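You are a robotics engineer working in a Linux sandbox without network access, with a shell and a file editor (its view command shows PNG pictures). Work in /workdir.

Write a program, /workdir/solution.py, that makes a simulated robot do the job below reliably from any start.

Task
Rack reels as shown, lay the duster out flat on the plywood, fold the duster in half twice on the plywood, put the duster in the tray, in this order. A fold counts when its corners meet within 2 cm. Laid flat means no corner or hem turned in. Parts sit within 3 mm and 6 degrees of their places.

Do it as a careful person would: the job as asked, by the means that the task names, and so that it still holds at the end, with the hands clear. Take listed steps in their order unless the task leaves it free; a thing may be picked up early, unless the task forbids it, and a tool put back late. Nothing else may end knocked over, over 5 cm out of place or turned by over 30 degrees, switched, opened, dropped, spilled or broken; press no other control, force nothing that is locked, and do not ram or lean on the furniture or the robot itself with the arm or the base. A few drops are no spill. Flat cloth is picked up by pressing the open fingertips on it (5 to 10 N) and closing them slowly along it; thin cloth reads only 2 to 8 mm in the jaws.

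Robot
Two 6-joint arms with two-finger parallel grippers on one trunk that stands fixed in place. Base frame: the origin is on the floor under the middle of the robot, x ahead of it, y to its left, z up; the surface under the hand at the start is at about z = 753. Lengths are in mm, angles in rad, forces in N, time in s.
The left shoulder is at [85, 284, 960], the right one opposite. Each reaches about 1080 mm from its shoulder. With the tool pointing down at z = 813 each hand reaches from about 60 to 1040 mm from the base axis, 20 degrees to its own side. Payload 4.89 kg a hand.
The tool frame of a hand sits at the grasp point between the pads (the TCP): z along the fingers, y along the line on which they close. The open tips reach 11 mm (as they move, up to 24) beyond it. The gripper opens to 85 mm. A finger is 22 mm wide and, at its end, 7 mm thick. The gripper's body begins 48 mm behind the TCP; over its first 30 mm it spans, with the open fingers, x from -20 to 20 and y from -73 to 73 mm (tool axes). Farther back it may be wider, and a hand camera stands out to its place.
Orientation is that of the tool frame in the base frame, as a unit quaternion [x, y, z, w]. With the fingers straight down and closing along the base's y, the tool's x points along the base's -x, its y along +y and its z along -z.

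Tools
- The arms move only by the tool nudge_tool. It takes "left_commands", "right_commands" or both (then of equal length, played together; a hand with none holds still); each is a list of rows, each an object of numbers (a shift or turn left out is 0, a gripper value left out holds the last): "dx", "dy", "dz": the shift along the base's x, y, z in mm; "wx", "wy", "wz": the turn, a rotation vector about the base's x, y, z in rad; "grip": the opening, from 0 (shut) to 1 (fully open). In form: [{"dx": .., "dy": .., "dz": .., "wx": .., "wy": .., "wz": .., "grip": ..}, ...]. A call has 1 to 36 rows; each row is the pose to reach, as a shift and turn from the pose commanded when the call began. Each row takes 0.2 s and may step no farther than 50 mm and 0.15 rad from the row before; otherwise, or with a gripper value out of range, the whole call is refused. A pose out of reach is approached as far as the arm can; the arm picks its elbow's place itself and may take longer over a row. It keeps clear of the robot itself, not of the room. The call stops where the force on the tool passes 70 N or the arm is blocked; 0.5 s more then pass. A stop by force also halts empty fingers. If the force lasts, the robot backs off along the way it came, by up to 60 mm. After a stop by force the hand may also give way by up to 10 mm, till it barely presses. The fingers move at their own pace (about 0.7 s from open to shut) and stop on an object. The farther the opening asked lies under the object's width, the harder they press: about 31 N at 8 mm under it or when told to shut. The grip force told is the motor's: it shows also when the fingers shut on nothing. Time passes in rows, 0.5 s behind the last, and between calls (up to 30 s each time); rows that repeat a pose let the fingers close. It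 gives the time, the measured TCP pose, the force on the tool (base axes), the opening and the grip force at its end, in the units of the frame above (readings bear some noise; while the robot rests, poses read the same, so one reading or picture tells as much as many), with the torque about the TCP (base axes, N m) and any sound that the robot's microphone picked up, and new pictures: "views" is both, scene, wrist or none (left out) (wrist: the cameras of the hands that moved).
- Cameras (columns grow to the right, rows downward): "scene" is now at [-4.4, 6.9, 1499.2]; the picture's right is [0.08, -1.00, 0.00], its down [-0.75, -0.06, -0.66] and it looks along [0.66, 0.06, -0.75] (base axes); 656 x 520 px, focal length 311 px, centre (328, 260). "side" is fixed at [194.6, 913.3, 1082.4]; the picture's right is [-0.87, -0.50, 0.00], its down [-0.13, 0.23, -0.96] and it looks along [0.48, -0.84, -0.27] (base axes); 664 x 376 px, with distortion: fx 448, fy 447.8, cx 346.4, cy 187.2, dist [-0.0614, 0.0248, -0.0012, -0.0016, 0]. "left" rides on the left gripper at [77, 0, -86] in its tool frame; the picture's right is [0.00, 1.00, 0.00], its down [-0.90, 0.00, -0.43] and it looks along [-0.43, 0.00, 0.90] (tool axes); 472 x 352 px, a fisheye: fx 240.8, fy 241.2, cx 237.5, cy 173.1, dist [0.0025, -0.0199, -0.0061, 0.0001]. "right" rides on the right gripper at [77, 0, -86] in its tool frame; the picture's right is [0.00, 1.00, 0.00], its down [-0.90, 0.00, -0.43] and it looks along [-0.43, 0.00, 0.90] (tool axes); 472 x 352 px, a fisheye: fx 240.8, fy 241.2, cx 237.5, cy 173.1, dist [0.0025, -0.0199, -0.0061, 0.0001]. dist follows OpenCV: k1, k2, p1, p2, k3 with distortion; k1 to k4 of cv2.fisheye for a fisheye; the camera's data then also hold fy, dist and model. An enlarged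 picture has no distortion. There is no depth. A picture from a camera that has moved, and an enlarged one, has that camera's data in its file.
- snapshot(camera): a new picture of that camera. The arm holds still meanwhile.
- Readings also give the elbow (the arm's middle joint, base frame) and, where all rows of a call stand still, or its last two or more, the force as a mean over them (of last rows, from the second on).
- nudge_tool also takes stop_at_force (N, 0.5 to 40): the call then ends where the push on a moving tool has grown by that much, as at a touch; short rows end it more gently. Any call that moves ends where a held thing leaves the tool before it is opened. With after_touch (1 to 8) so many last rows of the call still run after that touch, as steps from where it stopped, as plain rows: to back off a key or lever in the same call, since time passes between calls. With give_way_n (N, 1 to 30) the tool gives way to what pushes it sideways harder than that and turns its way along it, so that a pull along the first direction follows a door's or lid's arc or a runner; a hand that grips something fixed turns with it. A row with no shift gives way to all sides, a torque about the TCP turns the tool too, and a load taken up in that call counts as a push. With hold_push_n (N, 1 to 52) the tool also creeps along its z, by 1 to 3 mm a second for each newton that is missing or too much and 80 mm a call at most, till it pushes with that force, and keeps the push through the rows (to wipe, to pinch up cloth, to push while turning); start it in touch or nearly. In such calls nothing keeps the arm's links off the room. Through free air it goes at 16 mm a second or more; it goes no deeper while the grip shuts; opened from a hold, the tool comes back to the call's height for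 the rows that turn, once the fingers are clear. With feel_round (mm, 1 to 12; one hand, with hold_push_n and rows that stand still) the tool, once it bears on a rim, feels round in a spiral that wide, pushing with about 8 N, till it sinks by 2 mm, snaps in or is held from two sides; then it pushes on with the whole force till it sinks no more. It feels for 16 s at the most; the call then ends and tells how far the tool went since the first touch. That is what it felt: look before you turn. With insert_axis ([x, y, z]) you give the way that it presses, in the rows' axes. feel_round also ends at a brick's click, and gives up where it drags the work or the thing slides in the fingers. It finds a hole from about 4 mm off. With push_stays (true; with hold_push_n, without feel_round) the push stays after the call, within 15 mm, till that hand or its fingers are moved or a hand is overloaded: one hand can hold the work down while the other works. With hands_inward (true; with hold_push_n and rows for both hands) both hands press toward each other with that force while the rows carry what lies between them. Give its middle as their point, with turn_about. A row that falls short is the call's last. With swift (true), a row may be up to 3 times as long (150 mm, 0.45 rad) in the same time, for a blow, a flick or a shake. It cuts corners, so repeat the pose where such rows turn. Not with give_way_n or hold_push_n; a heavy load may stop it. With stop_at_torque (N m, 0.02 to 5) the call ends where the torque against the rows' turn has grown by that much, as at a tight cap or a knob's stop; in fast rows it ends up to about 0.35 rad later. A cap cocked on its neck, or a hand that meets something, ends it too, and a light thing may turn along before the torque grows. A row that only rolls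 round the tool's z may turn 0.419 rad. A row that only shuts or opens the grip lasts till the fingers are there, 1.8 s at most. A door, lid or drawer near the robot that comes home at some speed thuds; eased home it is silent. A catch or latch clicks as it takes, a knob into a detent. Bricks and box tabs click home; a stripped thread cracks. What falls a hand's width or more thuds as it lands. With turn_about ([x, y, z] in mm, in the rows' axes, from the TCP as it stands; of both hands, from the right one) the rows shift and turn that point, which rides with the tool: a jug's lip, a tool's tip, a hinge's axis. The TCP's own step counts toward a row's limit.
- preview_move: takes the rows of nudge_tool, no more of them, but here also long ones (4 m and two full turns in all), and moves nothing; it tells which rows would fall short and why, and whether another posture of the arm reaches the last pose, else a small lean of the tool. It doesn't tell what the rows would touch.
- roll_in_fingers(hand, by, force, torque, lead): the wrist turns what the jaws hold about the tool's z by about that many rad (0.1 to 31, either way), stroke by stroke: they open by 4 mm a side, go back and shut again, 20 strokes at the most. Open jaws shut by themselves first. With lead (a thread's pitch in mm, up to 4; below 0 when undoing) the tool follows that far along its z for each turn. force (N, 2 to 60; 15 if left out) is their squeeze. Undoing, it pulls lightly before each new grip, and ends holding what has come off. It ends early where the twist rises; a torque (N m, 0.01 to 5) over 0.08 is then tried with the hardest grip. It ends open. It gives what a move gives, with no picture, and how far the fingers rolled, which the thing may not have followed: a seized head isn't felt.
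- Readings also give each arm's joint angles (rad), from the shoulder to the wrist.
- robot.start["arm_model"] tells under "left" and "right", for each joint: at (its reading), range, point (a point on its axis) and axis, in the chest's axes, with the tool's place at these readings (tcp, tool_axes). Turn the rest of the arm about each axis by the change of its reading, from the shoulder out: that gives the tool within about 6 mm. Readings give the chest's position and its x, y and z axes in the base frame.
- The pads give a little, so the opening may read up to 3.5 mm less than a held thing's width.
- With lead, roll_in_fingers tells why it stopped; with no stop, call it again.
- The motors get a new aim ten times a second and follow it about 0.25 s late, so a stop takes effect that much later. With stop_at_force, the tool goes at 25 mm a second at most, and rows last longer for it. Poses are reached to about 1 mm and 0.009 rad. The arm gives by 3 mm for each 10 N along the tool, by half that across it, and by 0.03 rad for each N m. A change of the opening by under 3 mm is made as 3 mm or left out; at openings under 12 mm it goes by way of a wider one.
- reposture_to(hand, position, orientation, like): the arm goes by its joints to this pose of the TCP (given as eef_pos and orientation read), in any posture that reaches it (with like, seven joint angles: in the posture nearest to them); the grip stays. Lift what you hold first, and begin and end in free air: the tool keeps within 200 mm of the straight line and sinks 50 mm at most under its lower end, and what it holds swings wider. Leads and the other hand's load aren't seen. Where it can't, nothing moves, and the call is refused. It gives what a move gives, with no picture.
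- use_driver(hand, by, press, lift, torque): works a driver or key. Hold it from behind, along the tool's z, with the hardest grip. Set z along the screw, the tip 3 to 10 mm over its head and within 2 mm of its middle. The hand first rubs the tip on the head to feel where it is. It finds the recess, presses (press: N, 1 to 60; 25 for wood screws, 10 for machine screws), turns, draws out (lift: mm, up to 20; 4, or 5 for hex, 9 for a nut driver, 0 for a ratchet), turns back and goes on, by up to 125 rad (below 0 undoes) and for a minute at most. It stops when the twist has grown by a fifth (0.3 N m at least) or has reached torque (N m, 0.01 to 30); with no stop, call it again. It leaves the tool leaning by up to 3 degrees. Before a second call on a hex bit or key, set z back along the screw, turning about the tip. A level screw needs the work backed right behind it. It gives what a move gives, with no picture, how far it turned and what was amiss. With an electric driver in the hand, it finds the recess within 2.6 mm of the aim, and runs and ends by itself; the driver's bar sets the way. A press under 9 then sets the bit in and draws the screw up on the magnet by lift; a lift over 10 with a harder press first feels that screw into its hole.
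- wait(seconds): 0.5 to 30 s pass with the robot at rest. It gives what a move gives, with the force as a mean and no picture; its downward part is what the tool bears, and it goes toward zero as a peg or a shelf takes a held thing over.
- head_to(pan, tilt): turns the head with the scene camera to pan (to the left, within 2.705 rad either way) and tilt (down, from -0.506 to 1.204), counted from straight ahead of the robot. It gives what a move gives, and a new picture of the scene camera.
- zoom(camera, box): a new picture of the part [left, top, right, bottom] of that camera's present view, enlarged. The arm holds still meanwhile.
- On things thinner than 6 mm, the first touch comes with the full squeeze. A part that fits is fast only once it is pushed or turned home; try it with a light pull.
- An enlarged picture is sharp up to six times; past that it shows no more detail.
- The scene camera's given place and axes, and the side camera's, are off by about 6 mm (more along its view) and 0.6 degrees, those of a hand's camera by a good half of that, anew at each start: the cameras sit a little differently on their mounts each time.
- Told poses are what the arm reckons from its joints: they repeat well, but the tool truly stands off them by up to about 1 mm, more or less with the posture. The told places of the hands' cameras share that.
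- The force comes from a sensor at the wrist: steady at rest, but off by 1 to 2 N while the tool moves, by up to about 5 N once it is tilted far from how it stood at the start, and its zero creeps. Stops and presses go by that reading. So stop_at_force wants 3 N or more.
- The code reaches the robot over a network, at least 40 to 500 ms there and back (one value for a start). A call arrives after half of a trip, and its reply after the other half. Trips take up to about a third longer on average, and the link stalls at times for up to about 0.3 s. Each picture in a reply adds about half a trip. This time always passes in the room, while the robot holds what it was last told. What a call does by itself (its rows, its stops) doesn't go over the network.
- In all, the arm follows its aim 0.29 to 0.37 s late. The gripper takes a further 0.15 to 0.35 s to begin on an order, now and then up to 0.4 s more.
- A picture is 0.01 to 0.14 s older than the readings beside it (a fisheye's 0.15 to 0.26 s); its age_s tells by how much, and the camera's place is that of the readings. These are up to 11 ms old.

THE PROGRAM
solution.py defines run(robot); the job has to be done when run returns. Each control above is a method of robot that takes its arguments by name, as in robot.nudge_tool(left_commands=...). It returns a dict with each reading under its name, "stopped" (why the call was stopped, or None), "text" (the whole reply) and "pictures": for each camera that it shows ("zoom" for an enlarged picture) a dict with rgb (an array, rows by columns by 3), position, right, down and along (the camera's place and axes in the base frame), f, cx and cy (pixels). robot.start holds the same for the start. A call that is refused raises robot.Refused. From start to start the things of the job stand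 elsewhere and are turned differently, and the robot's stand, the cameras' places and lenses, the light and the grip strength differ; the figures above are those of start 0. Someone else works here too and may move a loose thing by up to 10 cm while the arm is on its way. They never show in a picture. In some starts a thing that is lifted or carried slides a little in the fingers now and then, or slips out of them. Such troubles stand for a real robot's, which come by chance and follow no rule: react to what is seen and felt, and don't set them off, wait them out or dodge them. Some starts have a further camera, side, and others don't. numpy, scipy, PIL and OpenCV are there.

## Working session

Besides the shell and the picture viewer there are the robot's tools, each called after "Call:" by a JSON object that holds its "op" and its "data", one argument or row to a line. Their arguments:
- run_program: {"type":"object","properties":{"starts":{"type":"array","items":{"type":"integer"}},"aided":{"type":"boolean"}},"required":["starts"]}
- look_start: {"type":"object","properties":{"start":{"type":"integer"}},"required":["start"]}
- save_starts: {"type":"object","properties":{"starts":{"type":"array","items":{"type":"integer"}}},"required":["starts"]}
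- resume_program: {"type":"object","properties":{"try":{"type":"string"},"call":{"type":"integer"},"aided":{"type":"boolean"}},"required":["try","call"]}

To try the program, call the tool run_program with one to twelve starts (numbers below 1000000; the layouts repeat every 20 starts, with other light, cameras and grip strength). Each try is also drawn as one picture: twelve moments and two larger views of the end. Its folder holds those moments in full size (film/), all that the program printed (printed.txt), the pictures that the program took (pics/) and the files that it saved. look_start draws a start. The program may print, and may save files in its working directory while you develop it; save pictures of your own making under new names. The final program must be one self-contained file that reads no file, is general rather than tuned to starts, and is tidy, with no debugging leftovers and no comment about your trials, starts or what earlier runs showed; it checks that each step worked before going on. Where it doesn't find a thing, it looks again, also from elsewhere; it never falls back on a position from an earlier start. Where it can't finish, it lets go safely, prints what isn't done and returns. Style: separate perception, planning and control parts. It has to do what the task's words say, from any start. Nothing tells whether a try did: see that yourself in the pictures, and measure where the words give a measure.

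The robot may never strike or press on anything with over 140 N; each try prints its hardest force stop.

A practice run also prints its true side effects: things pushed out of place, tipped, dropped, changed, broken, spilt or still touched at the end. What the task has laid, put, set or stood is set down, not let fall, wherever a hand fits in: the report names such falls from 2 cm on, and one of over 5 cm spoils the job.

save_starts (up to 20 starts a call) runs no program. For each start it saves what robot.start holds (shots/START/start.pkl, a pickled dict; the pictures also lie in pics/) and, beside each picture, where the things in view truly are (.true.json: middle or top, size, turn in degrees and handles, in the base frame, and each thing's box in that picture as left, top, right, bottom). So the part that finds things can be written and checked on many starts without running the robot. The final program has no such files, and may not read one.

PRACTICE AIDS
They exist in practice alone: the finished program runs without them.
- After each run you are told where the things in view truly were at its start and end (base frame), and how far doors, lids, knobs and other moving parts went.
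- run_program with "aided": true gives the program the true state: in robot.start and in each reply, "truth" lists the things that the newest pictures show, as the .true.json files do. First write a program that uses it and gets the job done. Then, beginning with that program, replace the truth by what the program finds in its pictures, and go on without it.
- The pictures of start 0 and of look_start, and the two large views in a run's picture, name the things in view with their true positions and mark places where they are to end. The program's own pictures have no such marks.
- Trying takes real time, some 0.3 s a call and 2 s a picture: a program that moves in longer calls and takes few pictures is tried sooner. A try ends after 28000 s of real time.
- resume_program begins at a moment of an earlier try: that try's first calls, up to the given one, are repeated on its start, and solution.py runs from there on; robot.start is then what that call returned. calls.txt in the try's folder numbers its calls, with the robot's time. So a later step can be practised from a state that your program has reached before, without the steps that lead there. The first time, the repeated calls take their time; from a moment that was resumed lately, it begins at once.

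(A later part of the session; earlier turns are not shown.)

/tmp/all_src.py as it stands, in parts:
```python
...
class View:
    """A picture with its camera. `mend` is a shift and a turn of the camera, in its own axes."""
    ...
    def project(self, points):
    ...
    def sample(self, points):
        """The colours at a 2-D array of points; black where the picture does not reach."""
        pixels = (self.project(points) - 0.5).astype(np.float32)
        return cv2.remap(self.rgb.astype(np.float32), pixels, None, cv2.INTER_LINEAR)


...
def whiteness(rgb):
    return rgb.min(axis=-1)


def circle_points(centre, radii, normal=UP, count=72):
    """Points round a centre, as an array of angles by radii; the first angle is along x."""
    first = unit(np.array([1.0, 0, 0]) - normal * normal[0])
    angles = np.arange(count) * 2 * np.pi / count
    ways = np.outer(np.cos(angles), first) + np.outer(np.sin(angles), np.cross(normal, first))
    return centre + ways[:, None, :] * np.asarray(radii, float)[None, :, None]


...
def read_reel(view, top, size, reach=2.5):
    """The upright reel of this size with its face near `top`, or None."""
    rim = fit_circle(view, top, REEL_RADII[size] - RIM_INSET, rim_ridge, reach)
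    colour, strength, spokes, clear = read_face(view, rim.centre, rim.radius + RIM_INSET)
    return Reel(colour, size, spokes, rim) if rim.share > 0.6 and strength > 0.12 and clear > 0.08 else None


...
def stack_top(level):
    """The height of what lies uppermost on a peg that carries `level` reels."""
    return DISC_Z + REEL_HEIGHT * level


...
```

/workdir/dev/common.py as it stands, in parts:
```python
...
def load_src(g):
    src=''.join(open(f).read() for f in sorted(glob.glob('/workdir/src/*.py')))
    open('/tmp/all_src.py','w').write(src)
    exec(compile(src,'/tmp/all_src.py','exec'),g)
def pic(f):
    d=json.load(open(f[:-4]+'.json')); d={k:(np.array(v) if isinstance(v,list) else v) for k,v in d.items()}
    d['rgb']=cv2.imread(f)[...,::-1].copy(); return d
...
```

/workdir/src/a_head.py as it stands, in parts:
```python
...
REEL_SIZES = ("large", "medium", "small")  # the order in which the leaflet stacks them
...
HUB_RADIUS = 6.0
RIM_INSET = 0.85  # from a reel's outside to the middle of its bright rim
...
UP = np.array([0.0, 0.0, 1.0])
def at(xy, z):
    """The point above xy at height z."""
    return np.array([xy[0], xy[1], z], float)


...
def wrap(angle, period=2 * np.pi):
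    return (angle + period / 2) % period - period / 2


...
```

```bash
cd /workdir && cat src/d_cloth.py src/g_clothplan.py
```

```text
# ======================================================================================
# Perception: duster, plywood and tray
# ======================================================================================

@dataclass
class Outline:
    """The duster as seen from above."""
    plan: PlanView
    mask: np.ndarray
    border: np.ndarray  # points a millimetre apart, anticlockwise

    @property
    def area(self):
        return float(self.mask.sum()) * self.plan.cell ** 2

    @property
    def middle(self):
        return self.plan.place(ndimage.center_of_mass(self.mask)[::-1])

    def corners(self):
        """The four outermost points of a squarish outline: near left, near right, far right, far left."""
        yaw = wrap(np.radians(cv2.minAreaRect(self.border.astype(np.float32))[2]), np.pi / 2)
        ways = heading(yaw + np.pi / 4 * np.array([3, 5, 7, 1])).T
        return self.border[(self.border @ ways.T).argmax(axis=0)]

    def lies_within(self, middle, size, yaw=0.0):
        offsets = (self.border - middle) @ np.column_stack([heading(yaw), left_of(heading(yaw))])
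        return bool(np.all(np.abs(offsets) < np.asarray(size) / 2))

    def has_shape(self, stage):
        """Whether the size fits the stage. A corner or hem turned in makes it less; ends that miss make it more."""
        limits = {FLAT: ((294, 324), (299, 322), (429, 452), (0.99, 1.09)),
                  HALVED: ((296, 330), (140, 159), (336, 360), (0.48, 0.545)),
                  QUARTERED: ((134, 167), (136, 163), (198, 225), (0.23, 0.28)),
                  STOWED: ((126, 176), (126, 172), (192, 232), (0.21, 0.29))}[stage]
        corners = self.corners()
        sides = np.linalg.norm(corners - np.roll(corners, -1, axis=0), axis=1)
        diagonals = np.linalg.norm(corners[:2] - corners[2:], axis=1)
        measures = sides[::2], sides[1::2], diagonals, self.area / DUSTER_SIDE ** 2
        return all(np.all((low < value) & (value < high)) for value, (low, high) in zip(measures, limits))


@dataclass
class Corner:
    place: np.ndarray
    inward: np.ndarray  # along its diagonal
    doubt: float  # under 1 for a right angle between two straight, red hems


def yellowness(rgb):
    return np.log((rgb[..., 0] + rgb[..., 1]) / 2 + 8) - np.log(rgb[..., 2] + 8)


def redness(rgb):
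    return np.log(rgb[..., 0] + 8) - np.log(rgb[..., 1] + 8)


def largest_patch(mask):
    labels, count = ndimage.label(mask)
    return labels == np.argmax(np.bincount(labels[mask], minlength=2)) if count else mask


def closed(mask, radius):
    """The mask with its narrow slits filled, such as the sheen on a fold leaves."""
    if not mask.any():
        return mask
    return mask | (ndimage.distance_transform_edt(ndimage.distance_transform_edt(~mask) <= radius) > radius + 0.5)


def find_duster(view, centre, half, stage=HEAP, cell=1.0):
    """The outline of the largest yellow patch, taken to be as thick as the duster is at this stage; or None."""
    plan = PlanView(view, centre, half, PLYWOOD_Z + (5, 5, 11, 22, 22)[stage], cell)
    level, red = (ndimage.gaussian_filter(measure(plan.rgb), 0.8) for measure in (yellowness, redness))
    core = ndimage.binary_opening((level > 0.62) & (level - 1.5 * red > 0.33) & (red > -0.1))
    core = largest_patch(closed(core, 9 / cell))
    if core.sum() * cell ** 2 < 8000:
        return None
    away = ndimage.distance_transform_edt(~ndimage.binary_fill_holes(core)) * cell
    ground = np.median(level[(away > 12) & (away < 30) & plan.seen])
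    mask = (level > ground + 0.36 * (np.median(level[core]) - ground)) & (away < 15)
    mask = ndimage.binary_fill_holes(largest_patch(closed(ndimage.binary_opening(mask), 9 / cell)))
    contour = max(cv2.findContours(mask.astype(np.uint8), cv2.RETR_EXTERNAL, cv2.CHAIN_APPROX_NONE)[0], key=len)
    border = ndimage.gaussian_filter1d(plan.place(contour[:, 0]), 1.0, axis=0, mode="wrap")
    run = np.concatenate([[0], np.cumsum(np.linalg.norm(np.diff(border, axis=0), axis=1))])
    border = np.column_stack([np.interp(np.arange(run[-1]), run, border[:, axis]) for axis in (0, 1)])
    return Outline(plan, mask, border if cv2.contourArea(border.astype(np.float32), True) > 0 else border[::-1])


def find_corners(outline):
    """The places on the outline that look like a corner of the cloth itself, best first."""
    border, red = outline.border, redness(outline.plan.rgb)
    red = red - np.median(red[outline.mask])
    ahead, behind = np.roll(border, -20, axis=0) - border, border - np.roll(border, 20, axis=0)
    bend = wrap(np.arctan2(ahead[:, 1], ahead[:, 0]) - np.arctan2(behind[:, 1], behind[:, 0]))
    corners = []
    for index in np.nonzero((bend > 0.9) & (bend >= ndimage.maximum_filter1d(bend, 31, mode="wrap")))[0]:
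        hems, crooked, tints, lengths = [], [], [], []
        for sense in (1, -1):
            points = border[(index + sense * np.arange(4, 110)) % len(border)]
            middle, way = points[:24].mean(axis=0), unit(points[16:24].mean(axis=0) - points[:8].mean(axis=0))
            off = np.abs((points - middle) @ left_of(way))
            inside = points[:24, None] + np.outer(np.arange(1, 8), left_of(way) * sense)
            hems.append((middle, way))
            crooked.append(off[:24].max())
            lengths.append(np.argmax(np.append(off > 1.5 + np.arange(len(off)) * 0.08, True)))
            tints.append(np.median(outline.plan.read(red, inside).max(axis=1)))
        (first, one), (second, other) = hems
        opening = np.arccos(np.clip(one @ other, -1, 1))
        if 0.9 < opening < 2.2:
            place = first + one * np.linalg.solve(np.column_stack([one, -other]), second - first)[0]
            doubt = (abs(opening - np.pi / 2) / 0.6 + max(crooked) / 5 + distance(place, border[index]) / 10
                     + max(0.12 - min(tints), 0) / 0.1 + max(140 - sum(lengths), 0) / 100)
            corners.append(Corner(place, unit(one + other), doubt))
            corners[-1].dev = np.round([opening, *crooked, distance(place, border[index]), *tints, *lengths], 2).tolist()  #DEV
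    return sorted(corners, key=lambda corner: corner.doubt)


def find_plywood(view, centre, half):
    """The middle of the bright board that lies square to the robot, or None."""
    plan = PlanView(view, centre, half, PLYWOOD_Z, 2.0)
    level = np.log(plan.rgb[..., :2].mean(axis=-1) + 8)
    both_seen = ndimage.binary_erosion(plan.seen, iterations=4)
    sides = []
    for axis, (across, along) in enumerate((PLYWOOD_SIZE, PLYWOOD_SIZE[::-1])):
        rise = np.clip(np.roll(level, -3, axis) - np.roll(level, 3, axis), -0.3, 0.3) * both_seen
        rise = ndimage.uniform_filter1d(rise, int(along / plan.cell), 1 - axis, mode="constant")
        reach = int(across / plan.cell / 2)
        sides += [np.roll(rise, reach, axis), -np.roll(rise, -reach, axis)]
    places = plan.peaks(ndimage.gaussian_filter(np.sum(sides, axis=0), 2.0), 0.4, 50)
    return places[0] if len(places) else None


def find_tray(view, centre, half, cell=1.5):
    """The middle and the yaw of the blue tray, or None."""
    plan = PlanView(view, centre, half, TRAY_RIM_Z, cell)
    labels, count = ndimage.label(ndimage.binary_opening(tint(plan.rgb, 2) > 0.18, iterations=2))
    for label in np.argsort(-np.bincount(labels[labels > 0], minlength=count + 1))[:min(count, 3)]:
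        points = plan.place(np.argwhere(labels == label)[:, ::-1]).astype(np.float32)
        middle, size, angle = cv2.minAreaRect(points)
        if np.abs(np.array(size) - TRAY_SIDE).max() < 30:
            return np.array(middle), wrap(np.radians(angle), np.pi / 2)
    return None


# ======================================================================================
# Planning: the duster
# ======================================================================================

P = dict(skew=6.0, short1=-2.0, back=4.0, skew2=0.0, grip2=0.46, z2=23.0, lean2=-0.6, apart=133, attempts=6)  #DEV


@dataclass
class Pinch:
    """A hold on an edge of the cloth. One fingertip presses on it, and the other sweeps the edge in."""
    tip: np.ndarray  # where the inner fingertip comes down and stays
    inward: np.ndarray
    side: int  # the sign of the tool's y along `inward`
    span: float = 38.0  # the opening at first
    bite: tuple = (1.5, 9.0)  # the openings that tell of a good hold
    scoop: float = 0.0  # how far the outer fingertip keeps below the inner one, to get under several layers

    def pose(self, gap, lean=0.0, shift=0.0):
        """The hand at this opening, with its inner fingertip shifted; a positive lean takes the wrist outward."""
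        along = at(self.inward * np.sin(lean), -np.cos(lean))
        across = at(self.inward * np.cos(lean), np.sin(lean))
        axes = np.column_stack([np.cross(across * self.side, along), across * self.side, along])
        return Pose(self.tip + shift - along * tip_reach(gap) - across * gap / 2, Rotation.from_matrix(axes))

    def lean(self, gap):
        return np.arcsin(min(self.scoop / gap, 0.52))

    def closed_to(self, gap):
        return self.pose(gap, self.lean(gap)).with_gap(gap)

    def closing(self):
        """The rows of a slow closing that ends with the full squeeze."""
        last = 0.8 * self.bite[1]
        gaps = np.linspace(self.span, last, int((self.span - last) / 3.5) + 1)[1:]
        track = [self.closed_to(gap).with_gap(gap if gap > 12 else 0.0) for gap in gaps]
        return track + [track[-1].with_gap(0.0)] * 2

    def opening(self, gap, lean=0.0):
        """The rows that open the jaws away from the inner fingertip and draw them off the cloth."""
        track = [self.pose(wider, lean).with_gap(wider) for wider in gap + np.arange(5, 26, 5)]
        return track + [track[-1].shifted(at(-self.inward * out, up)) for out, up in ((5, 10), (10, 25), (15, 55))]

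    def path(self, gap, waypoints):
        """Poses for waypoints of the inner fingertip, each given as a shift inward, a shift upward and a lean."""
        return [self.pose(gap, lean, at(self.inward * inward, up)) for inward, up, lean in waypoints]

    def arch(self, gap, goal, lean=-0.6, height=100.0):
        """The path that takes the held edge over the cloth until the inner fingertip is at `goal`."""
        return [self.pose(gap, self.lean(gap) * (1 - share) + lean * share,
                          (goal - self.tip) * (1 - np.cos(np.pi * share)) / 2 + UP * height * np.sin(np.pi * share))
                for share in np.linspace(0, 1, 9)[1:]]


def corner_pinch(corner, hand, sense):
    """The hold on a corner that closes along the hem that leads to the other hand."""
    along, across = (heading(bearing(corner.inward) + way * sense * SIDES[hand] * np.pi / 4) for way in (1, -1))
    return Pinch(at(corner.place + along * 30 + across * 19, PLYWOOD_Z + 3), along, -SIDES[hand])


def wrist_turn(pinch):
    return abs(bearing(-left_of(pinch.inward * pinch.side)))


def plan_corner_pair(corners, outline):
    """The holds on two neighbouring corners, and which way along x to trail the cloth out; or None."""
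    doubt = 2.6 if outline.area > 0.75 * DUSTER_SIDE ** 2 else 1.3
    plans = []
    for pair in itertools.combinations([corner for corner in corners[:5] if corner.doubt < doubt], 2):
        right, left = sorted(pair, key=lambda corner: corner.place[1])
        chord = unit(left.place - right.place)
        sense = np.sign((outline.middle - left.place) @ left_of(chord))
        pinches = {"left": corner_pinch(left, "left", sense), "right": corner_pinch(right, "right", sense)}
        turn = max(map(wrist_turn, pinches.values()))
        reached = all(distance(within_reach(hand, p.tip + UP * 140), p.tip) < 1 for hand, p in pinches.items())
        if 210 < distance(left.place, right.place) < DUSTER_SIDE + 20 and chord[1] > 0.45 and turn < 2 and reached:
            plans.append((left.doubt + right.doubt + 0.2 * turn - 0.4 * sense, pinches, sense))
    return min(plans, key=lambda plan: plan[0])[1:] if plans else None


def folding_place(board, rack):
    """The place on the plywood where both arms have most room to fold."""
    beside_rack = min(rack.peg(colour)[1] for colour in range(3)) - 240
    return board + np.clip([650.0, min(beside_rack, -10.0)] - board, [-35, -25], [35, 25])


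def spread_holds(middle, sense):
    """The two corner holds as they are when the cloth lies flat round `middle`."""
    return {hand: Pinch(at(middle + [sense * 135, side * P["apart"]], PLYWOOD_Z + 6), np.array([0.0, -side]), -side)
            for hand, side in SIDES.items()}


def spread_path(hold, gap, sense):
    """The hand's places while the cloth is hung up, and while it is trailed out to the flat hold."""
    poses = [hold.pose(gap, shift=np.array([-sense * back, 0, up])) for back, up in (
        (170, 322), (375, 296), (345, 268), (270, 248), (180, 175), (90, 85), (30, 24), (0, 0))]
    poses = [pose.shifted([min(805 - pose.position[0], 0), 0, 0]) for pose in poses]
    return poses[:2], poses[2:]


def plan_loosening(corners, outline, count):
    """A hold for one hand on a cloth that shows no pair of free corners; each count gives another."""
    ends = corners[:4] + [Corner(place, unit(outline.middle - place), np.inf) for place in outline.corners()]
    end = ends[count % len(ends)]
    hand = "left" if end.place[1] > 0 else "right"
    holds = [Pinch(at(end.place + end.inward * 42, PLYWOOD_Z + 6), end.inward, side, 48.0, (1.5, 16.0)) for side in (1, -1)]
    return hand, min(holds, key=wrist_turn)


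def trailing_path(hand, rotation, board):
    """The path on which one hand hangs the cloth up and trails it out across the plywood."""
    return [Pose(within_reach(hand, at(board + np.array([130, 100 * SIDES[hand]]) * share, PLYWOOD_Z + up)), rotation)
            for share, up in ((-1, 470), (-0.95, 400), (0, 190), (0.9, 60), (1, 40))]


def plan_first_fold(corners):
    """For each hand, the hold by a far corner and the place by the near corner that it is taken to."""
    near_left, near_right, far_right, far_left = corners
    inward = unit(near_left + near_right - far_left - far_right)
    plan = {}
    for hand, far, near in (("left", far_left, near_left), ("right", far_right, near_right)):
        to_middle = left_of(inward) * SIDES[hand] * 20
        pinch = Pinch(at(far + to_middle + inward * 30, PLYWOOD_Z + 3), inward, SIDES[hand])
        plan[hand] = pinch, at(near + to_middle * 1.2 - inward * (30 + P["short1"]) + left_of(inward) * P["skew"], PLYWOOD_Z + 13)
    return plan


def plan_second_fold(corners):
    """For the nearer hand, the hold on the left edge and the place by the right edge that it is taken to."""
    near_left, near_right, far_right, far_left = corners
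    inward = unit(near_right + far_right - near_left - far_left)
    start, end = (near + (far - near) * P["grip2"] for near, far in ((near_left, far_left), (near_right, far_right)))
    pinch = Pinch(at(start + inward * 30, PLYWOOD_Z + 6), inward, -1, bite=(5.0, 13.0), scoop=7.0)
    hand = "left" if corners[:, 1].mean() > 0 else "right"
    return {hand: (pinch, at(end - inward * (30 + P["back"]) + left_of(inward) * P["skew2"], PLYWOOD_Z + P["z2"]))}


def packet_pinch(corners):
    """The hold that clamps all four corners of the folded duster, so that it cannot come undone."""
    _, loose_end, _, folded_end = corners
    inward = unit(folded_end - loose_end)
    return Pinch(at(loose_end + inward * 36, PLYWOOD_Z + 14), inward, 1, 50.0, (7.0, 20.0), 14.0)


def hold_in_tray(pinch, tray, yaw):
    """The same hold as it is when the folded duster lies in the tray, with room for the outer finger."""
    inward = heading(yaw + np.pi / 4)
    return replace(pinch, tip=at(tray - inward * 68, TRAY_FLOOR_Z + 30), inward=inward)


PACKET_LIFT = ((10, 50, 0.5), (50, 130, 0.0), (100, 230, 0.0))
PACKET_LANDING = ((160, 214, 0.0), (160, 154, 0.0), (115, 110, 0.0), (52, 54, 0.0), (8, 14, 0.0), (0, 0, 0.0))
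```

```bash
cd /workdir && cat src/k_clothjob.py dev/hooks.py dev/x_obs.py dev/build.sh dev/sum.py dev/common.py dev/x_cloth.py
```

```text
# ======================================================================================
# The job: spreading, folding and stowing the duster
# ======================================================================================

class Folding:
    """Takes the duster from a heap to the tray, and judges by its outline how far each step got."""

    def __init__(self, arms, rack):
        self.arms, self.rack = arms, rack
        self.stage = HEAP
        self.outline = self.place = self.board = self.tray = None
        self.spreads = self.loosenings = 0

    def run(self):
        self.find_things()
        for _ in range(P["attempts"]):
            try:
                (self.spread, self.fold_first, self.fold_second, self.stow)[self.stage]()
            except Trouble as trouble:
                log("TROUBLE", trouble)  #DEV
                self.let_go()
            self.judge(self.view_duster())
            if self.stage == STOWED:
                return
        raise GiveUp("the duster did not take the shape asked for")

    def view_from(self, hand, target, height, slant=0.25, box=WIDE_BOX):
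        self.arms.travel(rest=2, **{hand: viewing_pose(hand, target, 0.0, height, slant).with_gap(OPEN)})
        return self.arms.look(hand, box)

    def overviews(self):
        self.arms.travel()
        yield from map(self.arms.look_round, (0.0, 0.4, -0.4))
        for (hand, side), ahead in itertools.product(SIDES.items(), (520, 720)):
            yield self.view_from(hand, [ahead, 180 * side], 450)

    def search(self, name, finder):
        """What the finder makes of the first overview in which it finds anything."""
        for view in self.overviews():
            found = finder(view)
            if found is not None:
                return found
        raise GiveUp(f"the {name} was not found")

    def search_duster(self):
        return self.search("duster", lambda view: find_duster(view, [650, 0], 650, cell=3.0)).middle

    def find_things(self):
        self.place = self.search_duster()
        view = self.view_duster()
        self.board = find_plywood(view, self.place, 420)
        if self.board is None:
            self.board = self.search("plywood", lambda overview: find_plywood(overview, self.place, 420))
        log("things", self.place, self.board, "err", self.board - _T["plywood_top"]["top"][:2] if "plywood_top" in _T else "")  #DEV
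        self.judge(view)

    def view_duster(self):
        """A view from above the duster, wherever it is now."""
        for _ in range(4):
            in_tray = self.tray is not None and distance(self.place, self.tray[0]) < TRAY_SIDE / 2
            view = self.view_from("right" if in_tray else "left", self.place, 430)
            outline, expected = find_duster(view, self.place, 330), self.place
            self.place = outline.middle if outline else self.search_duster()
            if outline and distance(self.place, expected) < 50:
                return view
        raise GiveUp("the duster is not to be seen from above")

    def judge(self, view):
        """Take down the furthest stage that the duster can have reached and that its outline bears out."""
        log("TRUE", self.stage, tcloth())  #DEV
        for stage in range(self.stage + 1, HEAP, -1):
            outline = find_duster(view, self.place, 330, stage)
            C = outline.corners()  #DEV
            log("look", stage, "area %.3f" % (outline.area / 312 ** 2), "sides", np.linalg.norm(C - np.roll(C, -1, 0), axis=1), "diag", np.linalg.norm(C[:2] - C[2:], axis=1), C.round().astype(int).tolist(), outline.has_shape(stage))  #DEV
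            if outline and outline.has_shape(stage) and self.is_in_place(view, outline, stage):
                self.stage, self.outline = stage, outline
                return
        self.stage = HEAP

    def is_in_place(self, view, outline, stage):
        if stage == STOWED:
            tray = find_tray(view, self.place, 300) or self.tray
            return tray is not None and outline.lies_within(tray[0], TRAY_SIDE, tray[1])
        return stage == self.stage or outline.lies_within(self.board, np.add(PLYWOOD_SIZE, 10))

    def spread(self):
        """Hang the duster up by two neighbouring corners and trail it out flat on the plywood."""
        arms = self.arms
        large = self.outline is not None or self.spreads or self.loosenings
        view = self.view_from("left", self.place, 430) if large else self.view_from("left", self.place, 330, 0.12, CLOSE_BOX)
        outline = find_duster(view, self.place, 300)
        if outline is None:
            raise Trouble("the duster has gone")
        corners = find_corners(outline)
        log("corners", [(c.place, round(float(c.doubt), 2)) for c in corners[:4]])  #DEV
        plan = plan_corner_pair(corners, outline)
        self.spreads += 1
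        if plan is None or self.spreads > 2:
            return self.loosen(corners, outline)
        pinches, sense = plan
        arms.take_up(pinches)
        self.place = folding_place(self.board, self.rack) if sense > 0 else self.board - [45.0, 0.0]
        holds = spread_holds(self.place, sense)
        paths = {hand: spread_path(hold, arms.gap(hand), sense) for hand, hold in holds.items()}
        arms.move(step=25, rest=3, **{hand: [arms.pose(hand).shifted(UP * 70)] + paths[hand][0] for hand in SIDES})
        log("hanging", arms.gap("left"), arms.gap("right"), arms.reading["left_force"], arms.reading["right_force"])  #DEV
        arms.move(step=20, **{hand: paths[hand][1] for hand in SIDES})
        arms.play({hand: hold.opening(arms.gap(hand)) for hand, hold in holds.items()})

    def loosen(self, corners, outline):
        """Hang the duster up by one end and trail it out, so that other corners come free."""
        hand, pinch = plan_loosening(corners, outline, self.loosenings)
        self.spreads, self.loosenings = 0, self.loosenings + 1
        self.arms.take_up({hand: pinch})
        self.trail_out(hand)

    def trail_out(self, hand):
        arms, held = self.arms, self.arms.pose(hand)
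        upright = facing_down(bearing(-left_of(held.rotation.apply([0, 1, 0]))))
        path = trailing_path(hand, upright, self.board)
        arms.move(step=30, rest=3, **{hand: [Pose(within_reach(hand, at(held.position, 1100)), upright), path[0]]})
        arms.move(step=20, **{hand: path[1:]})
        arms.set_gap(**{hand: 45.0})
        self.place = self.board

    def fold_first(self):
        self.fold(plan_first_fold(self.outline.corners()))

    def fold_second(self):
        self.fold(plan_second_fold(self.outline.corners()))

    def fold(self, plan):
        arms = self.arms
        arms.take_up({hand: pinch for hand, (pinch, _) in plan.items()})
        arms.move(step=28, **{hand: pinch.arch(arms.gap(hand), goal) for hand, (pinch, goal) in plan.items()})
        arms.set_gap(**{hand: arms.gap(hand) + 21 for hand in plan})
        arms.move(step=30, **{hand: [arms.pose(hand).shifted(at(pinch.inward * 42, 35))] for hand, (pinch, _) in plan.items()})
        self.place = self.place + np.mean([goal - pinch.tip for pinch, goal in plan.values()], axis=0)[:2] * 0.31

    def stow(self):
        """Carry the folded duster by its four corners and lay it down in the tray."""
        arms = self.arms
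        rough = self.tray or self.search("tray", lambda view: find_tray(view, self.board, 700, 3.0))
        self.tray = find_tray(self.view_from("right", rough[0], 400), rough[0], 300)
        if self.tray is None:
            raise Trouble("the tray is not where it was seen")
        log("tray", self.tray, terr("tray", self.tray[0]))  #DEV
        pinch = packet_pinch(self.outline.corners())
        arms.take_up({"right": pinch})
        gap = arms.gap("right")
        arms.move(step=25, rest=2, right=pinch.path(gap, PACKET_LIFT) + hold_in_tray(pinch, *self.tray).path(gap, PACKET_LANDING[:1]))
        seen = find_tray(View(arms.robot.snapshot(camera="right")["pictures"]["right"]), self.tray[0], 300)
        log("tray again", seen and seen[0] - self.tray[0], tcloth())  #DEV
        if seen and distance(seen[0], self.tray[0]) > 20:
            self.tray = seen
        hold = hold_in_tray(pinch, *self.tray)
        arms.move(step=20, right=hold.path(gap, PACKET_LANDING))
        arms.play({"right": hold.opening(gap)})
        self.place = self.tray[0]

    def let_go(self):
        """Lay down what the hands still hold, and open them."""
        arms = self.arms
        holding = [hand for hand in SIDES if 1.5 < arms.gap(hand) < 20]
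        aloft = [hand for hand in holding if arms.pose(hand).position[2] > PLYWOOD_Z + 70]
        if len(aloft) == 1:
            arms.travel(**{aloft[0]: arms.pose(aloft[0])})
            self.trail_out(aloft[0])
        elif aloft:
            arms.feel(5, **{hand: arms.pose(hand).raised_to(PLYWOOD_Z + 40) for hand in aloft})
        arms.set_gap(**{hand: max(arms.gap(hand), 40.0) for hand in SIDES})




# ---------------- dev hooks ----------------
np.set_printoptions(precision=1, suppress=True, linewidth=220)
_T = {}
_now = [0.0]
def log(*a):
    with open("log.txt", "a") as f: print("[%.1f]" % _now[0], *a, file=f)
def terr(name, p):
    return (np.asarray(p[:2]) - _T[name]["centre"][:2]) if name in _T else None
def perr(colour, p, rack):
    if "reel rack" not in _T: return None
    t = _T["reel rack"]; ax = np.radians(t["yaw"]); ax = rack.axis + wrap(ax - rack.axis, np.pi)
    return p - (np.array(t["centre"][:2]) + heading(ax) * 76 * (1 - colour))
def tcloth():
    t = _T.get("duster")
    return t and (np.array(t["own_corners"]).astype(int).tolist(), t["top_z"], t["lies_open"])
class _Spy:
    def __init__(s, robot):
        s._r = robot; s.start = robot.start; s.Refused = robot.Refused; s.n = 0; s.note(robot.start)
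    def note(s, r):
        for t in r.get("truth") or []: _T[t["name"] + ("_top" if "top" in t else "")] = t
        _now[0] = r.get("time", _now[0])
    def __getattr__(s, k):
        f = getattr(s._r, k)
        def g(**kw):
            r = f(**kw); s.note(r); s.n += 1
            if k == "nudge_tool":
                with open("moves.txt", "a") as o:
                    print(s.n, "[%.1f]" % r["time"], {a: (len(b) if isinstance(b, list) else b) for a, b in kw.items() if a != "views"},
                          *[f"| {h[0]} {np.array(r[h+'_eef_pos'])} F{np.array(r[h+'_force'])} gap {r[h+'_finger_gap']} gf {r[h+'_grip_force']}" for h in ("left", "right") if h + "_commands" in kw],
                          r["text"].split("time:")[0].strip()[:300].replace("\n", " "), *[l for l in r["text"].split("\n") if "out of reach" in l], file=o)
            if k == "zoom":
                import json
                with open("truths.jsonl", "a") as o: print(json.dumps(dict(n=s.n, truth=r.get("truth"))), file=o)
            return r
        return g
_run = run
def run(robot):
    import traceback
    try: _dev(_Spy(robot))
    except Exception:
        log(traceback.format_exc()); print(traceback.format_exc()[-600:])
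_dev = _run
_shots = []
def shot(arms, cam, tag, box=None, flip=False):
    r = arms.robot.zoom(camera=cam, box=box or [80, 0, 395, 235]); im = r["pictures"]["zoom"]["rgb"]
    if flip: im = im[::-1, ::-1]
    k = min(380 / im.shape[1], 300 / im.shape[0]); im = cv2.resize(np.ascontiguousarray(im), None, fx=k, fy=k, interpolation=cv2.INTER_AREA)
    t = np.zeros((300, 380, 3), np.uint8); t[:im.shape[0], :im.shape[1]] = im
    cv2.putText(t, f"{len(_shots)} {tag}", (5, 20), 0, 0.6, (255, 0, 255), 2); _shots.append(t)
    L = _shots + [t * 0] * (-len(_shots) % 5)
    cv2.imwrite("sheet.png", np.vstack([np.hstack(L[i:i + 5]) for i in range(0, len(L), 5)])[..., ::-1])
    if "duster" in _T:
        C = np.array(_T["duster"]["own_corners"]); D = C - C[1]
        log(tag, C[1], D[[0, 3, 2]].astype(int).tolist(), "max %.0f" % max(distance(a, b) for a in C for b in C), "top", _T["duster"]["top_z"], "gap", arms.gap("right"))
def observer(arms, x, y=190):
    arms.move(left=[Pose(np.array([x, y, 870.0]), Rotation.from_rotvec([-0.9, 0, 0]) * facing_down(-np.pi / 2), OPEN)])
def take(arms, hand, pinch, push):
    opened = pinch.closed_to(pinch.span)
    arms.rise(hand, 860)
    arms.move(step=40, **{hand: [opened.raised_to(880), opened.shifted(UP * 14)]})
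    arms.play({hand: [arms.pose(hand)] * 7}, hold_push_n=push)
    off = UP * (arms.pose(hand).position - opened.position)
    arms.play({hand: [p.shifted(off) for p in pinch.closing()]}, hold_push_n=push)
    log("closed", off, arms.gap(hand))
    return off
#!/bin/bash
# build.sh [final | extra.py]
cd /workdir
if [ "$1" = final ]; then cat src/*.py | grep -v '#DEV$' > solution.py
else cat src/*.py dev/hooks.py dev/x_obs.py ${1:+dev/$1} > solution.py; fi
python3 -c "import ast;ast.parse(open('/workdir/solution.py').read())" && wc -l solution.py
import sys,glob,re,ast,numpy as np
for d in sorted(glob.glob(f'/workdir/runs/{sys.argv[1]}_start*'),key=lambda d:int(d.split('start')[1])):
    print('==',d.split('/')[-1]); line=''
    for l in open(d+'/log.txt'):
        l=l.rstrip(); w=l.split()
        if len(w)<2: continue
        if w[1]=='TRUE':
            try: C,top,op=ast.literal_eval(l.split(None,3)[3])
            except Exception: continue
            C=np.array(C)[:,:2]; D=np.linalg.norm(C[:,None]-C,axis=2); k=int(w[2]); print(line); line=f'{w[0]} after step {k}: open {op} top {top:.0f}'
            if op<0.7 and k==1: line+=f' miss L {(C[3]-C[0]).tolist()} R {(C[2]-C[1]).tolist()}'
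            if k>=2: line+=f' {(C-C[1])[[0,3,2]].tolist()} MAX {D.max():.0f}'
        elif w[1]=='look': line+=' | '+' '.join(w[2:]).split('[[')[0].replace('area ','').replace('sides ','').replace('diag ','')+w[-1][0]
        elif w[1]=='pressed': line+=' | p'+str([round(float(x.split(',')[2])) for x in re.findall(r'array\(\[(.*?)\]',l)])
        elif w[1]=='closed': line+=' g'+str(re.findall(r': ([\d.]+)',l)).replace("'",'')
        elif w[1]=='hanging': line+=' T'+w[5]
        elif w[1] in('TROUBLE','landed','things') or 'Traceback' in l or 'Error' in l or 'GiveUp' in l: line+=' | '+' '.join(w[1:])[:130]
        elif w[1]=='tray' and w[2]=='again': line+=' | again '+' '.join(w[3:]).split('(')[0]
        elif w[1]=='corners': line+=' c'+str(re.findall(r'\), ([\d.]+)\)',l)[:3]).replace("'",'')
    print(line)
import json,glob,sys,os,numpy as np,cv2
np.set_printoptions(precision=1,suppress=True,linewidth=200)
def load_src(g):
    src=''.join(open(f).read() for f in sorted(glob.glob('/workdir/src/*.py')))
    open('/tmp/all_src.py','w').write(src)
    exec(compile(src,'/tmp/all_src.py','exec'),g)
def pic(f):
    d=json.load(open(f[:-4]+'.json')); d={k:(np.array(v) if isinstance(v,list) else v) for k,v in d.items()}
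    d['rgb']=cv2.imread(f)[...,::-1].copy(); return d
def zooms(run): return sorted(glob.glob(f'/workdir/runs/{run}/pics/*zoom.png'))
def _dev(robot):
    arms = Arms(robot)
    arms.travel(left=arms.pose("left"))
    r = Racking(arms); r.survey(); r.calibrate_camera()
    Folding(arms, r.rack).run()
```

```bash
cd /workdir && grep -h seated runs/029_start4/log.txt runs/029_start7/log.txt; ls runs/029_start7/pics | head -80; head -c 1500 runs/029_start7/truths.jsonl; cat dev/mont.py
```

```text
[60.5] seated 2.8 0.92 true -94.0 -90.0
[85.4] seated 0.1 0.88 true -93.0 -90.0
[112.0] seated -0.4 0.88 true 2.0 -90.0
[136.7] seated -2.7 0.88 true -92.0 -90.0
[181.6] seated -5.5 0.94 true -1.0 -90.0
[193.5] seated 1.6 0.89 true -7.0 -90.0
[217.2] seated -2.5 0.90 true -92.0 -90.0
[261.8] seated 0.4 0.89 true 89.0 -90.0
[284.4] seated -1.0 0.90 true -89.0 -90.0
[307.1] seated -0.6 0.92 true 180.0 -90.0
[49.4] seated 0.2 0.96 true -4.0 88.0
[68.7] seated 1.6 0.86 true -92.0 88.0
[88.0] seated -1.8 0.88 true -93.0 88.0
[107.2] seated -2.2 0.93 true 86.0 88.0
[143.0] seated -5.0 0.90 true -94.0 88.0
[151.5] seated 0.2 0.92 true -99.0 88.0
[170.5] seated 6.0 0.92 true -94.0 88.0
[179.0] seated -1.2 0.90 true -87.0 88.0
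[196.4] seated 1.8 0.90 true -4.0 88.0
[214.1] seated -0.1 0.83 true -3.0 88.0
[230.8] seated 0.3 0.89 true -92.0 88.0
000_left.json
000_left.png
000_right.json
000_right.png
000_scene.json
000_scene.png
000_side.json
000_side.png
003_zoom.json
003_zoom.png
006_zoom.json
006_zoom.png
008_zoom.json
008_zoom.png
011_zoom.json
011_zoom.png
013_zoom.json
013_zoom.png
016_zoom.json
016_zoom.png
022_zoom.json
022_zoom.png
028_zoom.json
028_zoom.png
030_zoom.json
030_zoom.png
037_zoom.json
037_zoom.png
043_zoom.json
043_zoom.png
046_zoom.json
046_zoom.png
052_zoom.json
052_zoom.png
058_zoom.json
058_zoom.png
061_zoom.json
061_zoom.png
067_zoom.json
067_zoom.png
073_zoom.json
073_zoom.png
075_zoom.json
075_zoom.png
084_zoom.json
084_zoom.png
087_zoom.json
087_zoom.png
093_zoom.json
093_zoom.png
099_zoom.json
099_zoom.png
107_zoom.json
107_zoom.png
109_zoom.json
109_zoom.png
115_zoom.json
115_zoom.png
120_zoom.json
120_zoom.png
128_zoom.json
128_zoom.png
131_zoom.json
131_zoom.png
136_zoom.json
136_zoom.png
142_zoom.json
142_zoom.png
144_zoom.json
144_zoom.png
150_zoom.json
150_zoom.png
156_zoom.json
156_zoom.png
158_zoom.json
158_zoom.png
163_zoom.json
163_zoom.png
169_zoom.json
169_zoom.png
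{"n": 3, "truth": [{"name": "reel rack", "centre": [743.0, 297.0, 795.0], "size": [230.0, 70.0, 90.0], "yaw": 88.0, "tilt": 0, "foot_top_z": [750.0, 840.0]}, {"name": "large red reel", "centre": [625.0, 305.0, 762.0], "size": [54.0, 54.0, 24.0], "yaw": -119.0, "tilt": 0, "foot_top_z": [750.0, 774.0]}, {"name": "large green reel", "centre": [584.0, 200.0, 762.0], "size": [54.0, 54.0, 24.0], "yaw": -57.0, "tilt": 0, "foot_top_z": [750.0, 774.0]}, {"name": "large blue reel", "centre": [636.0, 417.0, 762.0], "size": [54.0, 54.0, 24.0], "yaw": -7.0, "tilt": 0, "foot_top_z": [750.0, 774.0]}, {"name": "medium red reel", "centre": [472.0, 404.0, 762.0], "size": [44.0, 44.0, 24.0], "yaw": -54.0, "tilt": 0, "foot_top_z": [750.0, 774.0]}, {"name": "medium green reel", "centre": [543.0, 439.0, 762.0], "size": [44.0, 44.0, 24.0], "yaw": -96.0, "tilt": 0, "foot_top_z": [750.0, 774.0]}, {"name": "medium blue reel", "centre": [841.0, 285.0, 762.0], "size": [44.0, 44.0, 24.0], "yaw": 47.0, "tilt": 0, "foot_top_z": [750.0, 774.0]}, {"name": "small red reel", "centre": [550.0, 315.0, 762.0], "size": [34.0, 34.0, 24.0], "yaw": -114.0, "tilt": 0, "foot_top_z": [750.0, 774.0]}, {"name": "small green reel", "centre": [485.0, 244.0, 762.0], "size": [34.0, 34.0, 24.0], "yaw": 23.0, "tilt": 0, "foot_top_z": [750.0, 774.0]}, {"name": "small blue reel", "centre": [494.0, 167.0, 763.0], "size": [34.0, 34.0, 24.0], "yaw": -39.0, "tilt": 5, "foot_top_z": [749.0, 778.0]}, {"name": "duster", "centre": [711.0"""mont.py out cols tilewidth file[:x0,y0,x1,y1] ..."""
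import sys,cv2,numpy as np
def mont(ims,cols,w,out):
    ims=[cv2.resize(i,None,fx=w/i.shape[1],fy=w/i.shape[1],interpolation=cv2.INTER_AREA if i.shape[1]>w else cv2.INTER_CUBIC) for i in ims]
    rows=[]
    for k in range(0,len(ims),cols):
        sub=ims[k:k+cols]; h=max(i.shape[0] for i in sub); r=np.zeros((h,w*cols,3),np.uint8)
        for j,i in enumerate(sub): r[:i.shape[0],j*w:j*w+min(w,i.shape[1])]=i[:,:w]
        rows.append(r)
    cv2.imwrite(out,np.vstack(rows))
if __name__=='__main__':
    ims=[]
    for a in sys.argv[4:]:
        f,_,c=a.partition(':'); im=cv2.imread(f)
        if c: x0,y0,x1,y1=map(int,c.split(',')); im=im[y0:y1,x0:x1]
        ims.append(im)
    mont(ims,int(sys.argv[2]),int(sys.argv[3]),sys.argv[1])
```

```bash
cd /workdir && P=runs/029_start7/pics; python3 dev/mont.py dev/o.png 4 400 $P/028_zoom.png $P/043_zoom.png $P/073_zoom.png $P/099_zoom.png $P/107_zoom.png $P/120_zoom.png $P/128_zoom.png $P/142_zoom.png; python3 -c "
import cv2;print(cv2.imread('$P/099_zoom.png').shape)"
```

```text
(472, 472, 3)
```

View /workdir/dev/o.png

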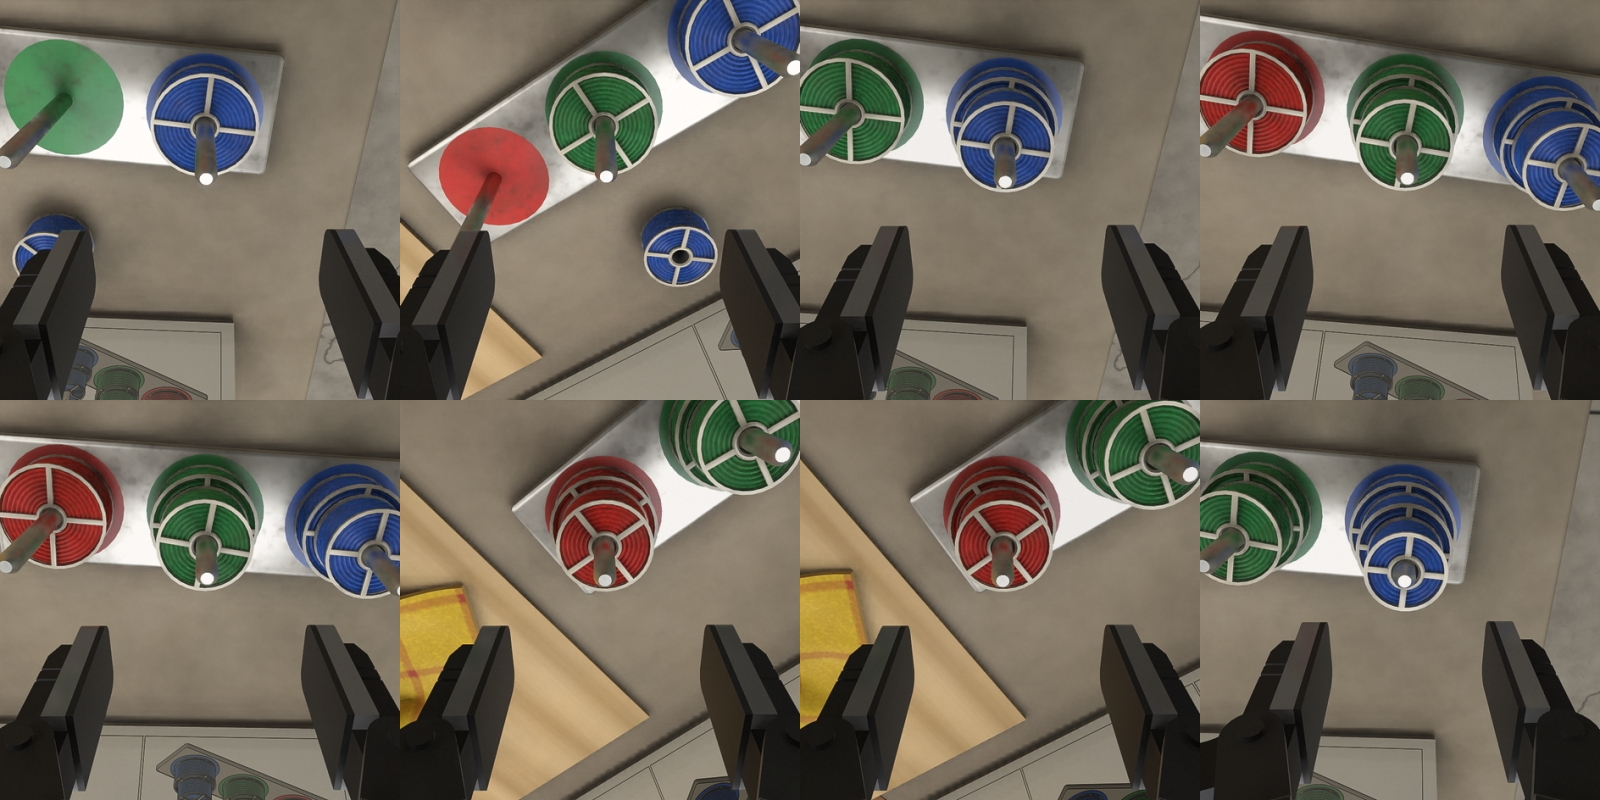

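```bash
cd /workdir && cat > dev/t6.py <<'EOF'
from common import *
load_src(globals())
res={0:[],1:[],2:[]}
def est(view,top,radius,mode):
    rgb = view.sample(circle_points(top, np.linspace(HUB_RADIUS + 3, radius - 4, 8), UP, 240))
    if mode==0:
        w=np.fft.rfft(whiteness(rgb).mean(axis=1)); return -np.angle(w[4])/4, abs(w[4])/(abs(w[0])+1)
    lv=np.median(whiteness(rgb).reshape(4,60,-1),axis=0).mean(axis=1)
    if mode==2:
        w0=np.fft.rfft(lv)
        lv2=np.clip(lv-(lv.max()+lv.min())/2,0,None); w=np.fft.rfft(lv2); return -np.angle(w[1])/4, abs(w0[1])/(abs(w0[0])+1)
    w=np.fft.rfft(lv); return -np.angle(w[1])/4, abs(w[1])/(abs(w[0])+1)
for run in sorted(glob.glob('/workdir/runs/029_*')):
    T=[json.loads(l) for l in open(run+'/truths.jsonl')]
    Z=sorted(glob.glob(run+'/pics/*zoom.png'))
    assert len(T)==len(Z)
    for t,z in zip(T,Z):
        p=pic(z)
        if p['rgb'].shape[:2]!=(472,472): continue
        v=View(p)
        for o in t['truth'] or []:
            if 'reel' in o['name'] and 'rack' not in o['name']:
                s=REEL_SIZES.index(o['name'].split()[0])
                c=np.array(o['centre'])
                if abs(c[2]+12-stack_top(s+1))<3 and np.linalg.norm(v.project(c)-[236,170])<70:
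                    r=read_reel(v,at(c,stack_top(s+1)),s,5)
                    if r and r.rim.share>0.8:
                        e=[est(v,r.top,r.rim.radius+RIM_INSET,m) for m in range(3)]
                        res[s].append([np.degrees(wrap(x[0]-np.radians(o['yaw']),np.pi/2)) for x in e]+[x[1] for x in e])
np.set_printoptions(precision=2)
for s in res:
    a=np.array(res[s]); print(s,len(a),'mean',a.mean(0),'std',a.std(0),'max',abs(a).max(0),'min',a.min(0)[3:])
EOF
cd dev && python3 t6.py
```

```text
0 57 mean [0.38 0.11 0.39 0.18 0.19 0.19] std [2.76 2.71 2.13 0.03 0.03 0.03] max [ 9.53  9.56 10.04  0.25  0.26  0.26] min [0.11 0.12 0.12]
1 61 mean [1.17 0.56 0.08 0.2  0.22 0.22] std [4.34 1.11 0.44 0.04 0.04 0.04] max [7.79 2.71 1.13 0.3  0.28 0.28] min [0.12 0.15 0.15]
2 24 mean [0.49 0.38 0.19 0.3  0.3  0.3 ] std [0.51 0.45 0.33 0.05 0.05 0.05] max [1.49 1.22 0.88 0.38 0.38 0.38] min [0.22 0.23 0.23]
```

```bash
cd /workdir/dev && sed -i 's|^                        res\[s\].append(|                        if s==0 and abs(np.degrees(wrap(e[2][0]-np.radians(o["yaw"]),np.pi/2)))>1.5: print(z,o["name"],o["yaw"],np.degrees(e[2][0]))\n&|' t6.py && python3 t6.py
```

```text
/workdir/runs/029_start33/pics/139_zoom.png large blue reel -180.0 -6.555481
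/workdir/runs/029_start34/pics/139_zoom.png large green reel -100.0 -2.2404785
/workdir/runs/029_start37/pics/140_zoom.png large blue reel -70.0 23.528229
/workdir/runs/029_start37/pics/154_zoom.png large green reel -73.0 23.39716
/workdir/runs/029_start37/pics/177_zoom.png large red reel -75.0 25.04108
0 57 mean [0.38 0.11 0.39 0.18 0.19 0.19] std [2.76 2.71 2.13 0.03 0.03 0.03] max [ 9.53  9.56 10.04  0.25  0.26  0.26] min [0.11 0.12 0.12]
1 61 mean [1.17 0.56 0.08 0.2  0.22 0.22] std [4.34 1.11 0.44 0.04 0.04 0.04] max [7.79 2.71 1.13 0.3  0.28 0.28] min [0.12 0.15 0.15]
2 24 mean [0.49 0.38 0.19 0.3  0.3  0.3 ] std [0.51 0.45 0.33 0.05 0.05 0.05] max [1.49 1.22 0.88 0.38 0.38 0.38] min [0.22 0.23 0.23]
```

```bash
cd /workdir && python3 dev/mont.py dev/o.png 4 400 runs/029_start33/pics/139_zoom.png runs/029_start34/pics/139_zoom.png runs/029_start37/pics/140_zoom.png runs/029_start37/pics/154_zoom.png; grep -h seated runs/029_start37/log.txt;  tail -1 runs/029_start37/truths.jsonl | head -c 1500
```

```text
[59.2] seated -0.7 0.92 true -70.0 109.0
[86.0] seated 3.4 0.92 true -73.0 109.0
[111.1] seated 3.4 0.92 true -75.0 109.0
[136.3] seated 5.3 0.93 true 18.0 109.0
[148.8] seated -0.9 0.92 true 23.0 109.0
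[173.5] seated 5.2 0.92 true 108.0 109.0
[185.7] seated -0.8 0.89 true 113.0 109.0
[210.3] seated 6.5 0.92 true -71.0 109.0
[222.7] seated 1.4 0.96 true -66.0 109.0
[247.0] seated 1.7 0.89 true -73.0 109.0
[270.2] seated 0.4 0.90 true 108.0 109.0
[314.3] seated -0.8 0.94 true 20.0 109.0
{"n": 200, "truth": [{"name": "reel rack", "centre": [837.0, 322.0, 795.0], "size": [230.0, 70.0, 90.0], "yaw": 109.0, "tilt": 0, "foot_top_z": [750.0, 840.0]}, {"name": "large red reel", "centre": [862.0, 250.0, 771.0], "size": [54.0, 54.0, 24.0], "yaw": -75.0, "tilt": 0, "foot_top_z": [759.0, 783.0]}, {"name": "large green reel", "centre": [837.0, 323.0, 771.0], "size": [54.0, 54.0, 24.0], "yaw": -73.0, "tilt": 0, "foot_top_z": [759.0, 783.0]}, {"name": "large blue reel", "centre": [811.0, 394.0, 771.0], "size": [54.0, 54.0, 24.0], "yaw": -70.0, "tilt": 0, "foot_top_z": [759.0, 783.0]}, {"name": "medium red reel", "centre": [863.0, 250.0, 795.0], "size": [44.0, 44.0, 24.0], "yaw": -66.0, "tilt": 0, "foot_top_z": [783.0, 807.0]}, {"name": "medium green reel", "centre": [837.0, 322.0, 795.0], "size": [44.0, 44.0, 24.0], "yaw": 113.0, "tilt": 0, "foot_top_z": [783.0, 807.0]}, {"name": "medium blue reel", "centre": [812.0, 393.0, 795.0], "size": [44.0, 44.0, 24.0], "yaw": 23.0, "tilt": 0, "foot_top_z": [783.0, 807.0]}, {"name": "small red reel", "centre": [863.0, 250.0, 819.0], "size": [34.0, 34.0, 24.0], "yaw": 20.0, "tilt": 0, "foot_top_z": [807.0, 831.0]}, {"name": "small green reel", "centre": [838.0, 322.0, 819.0], "size": [34.0, 34.0, 24.0], "yaw": 108.0, "tilt": 0, "foot_top_z": [807.0, 831.0]}, {"name": "small blue reel", "centre": [812.0, 393.0, 819.0], "size": [34.0, 34.0, 24.0], "yaw": -73.0, "tilt": 0, "foot_top_z": [807.0, 831.0]}, {"name": "duster", "centre": [606
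```

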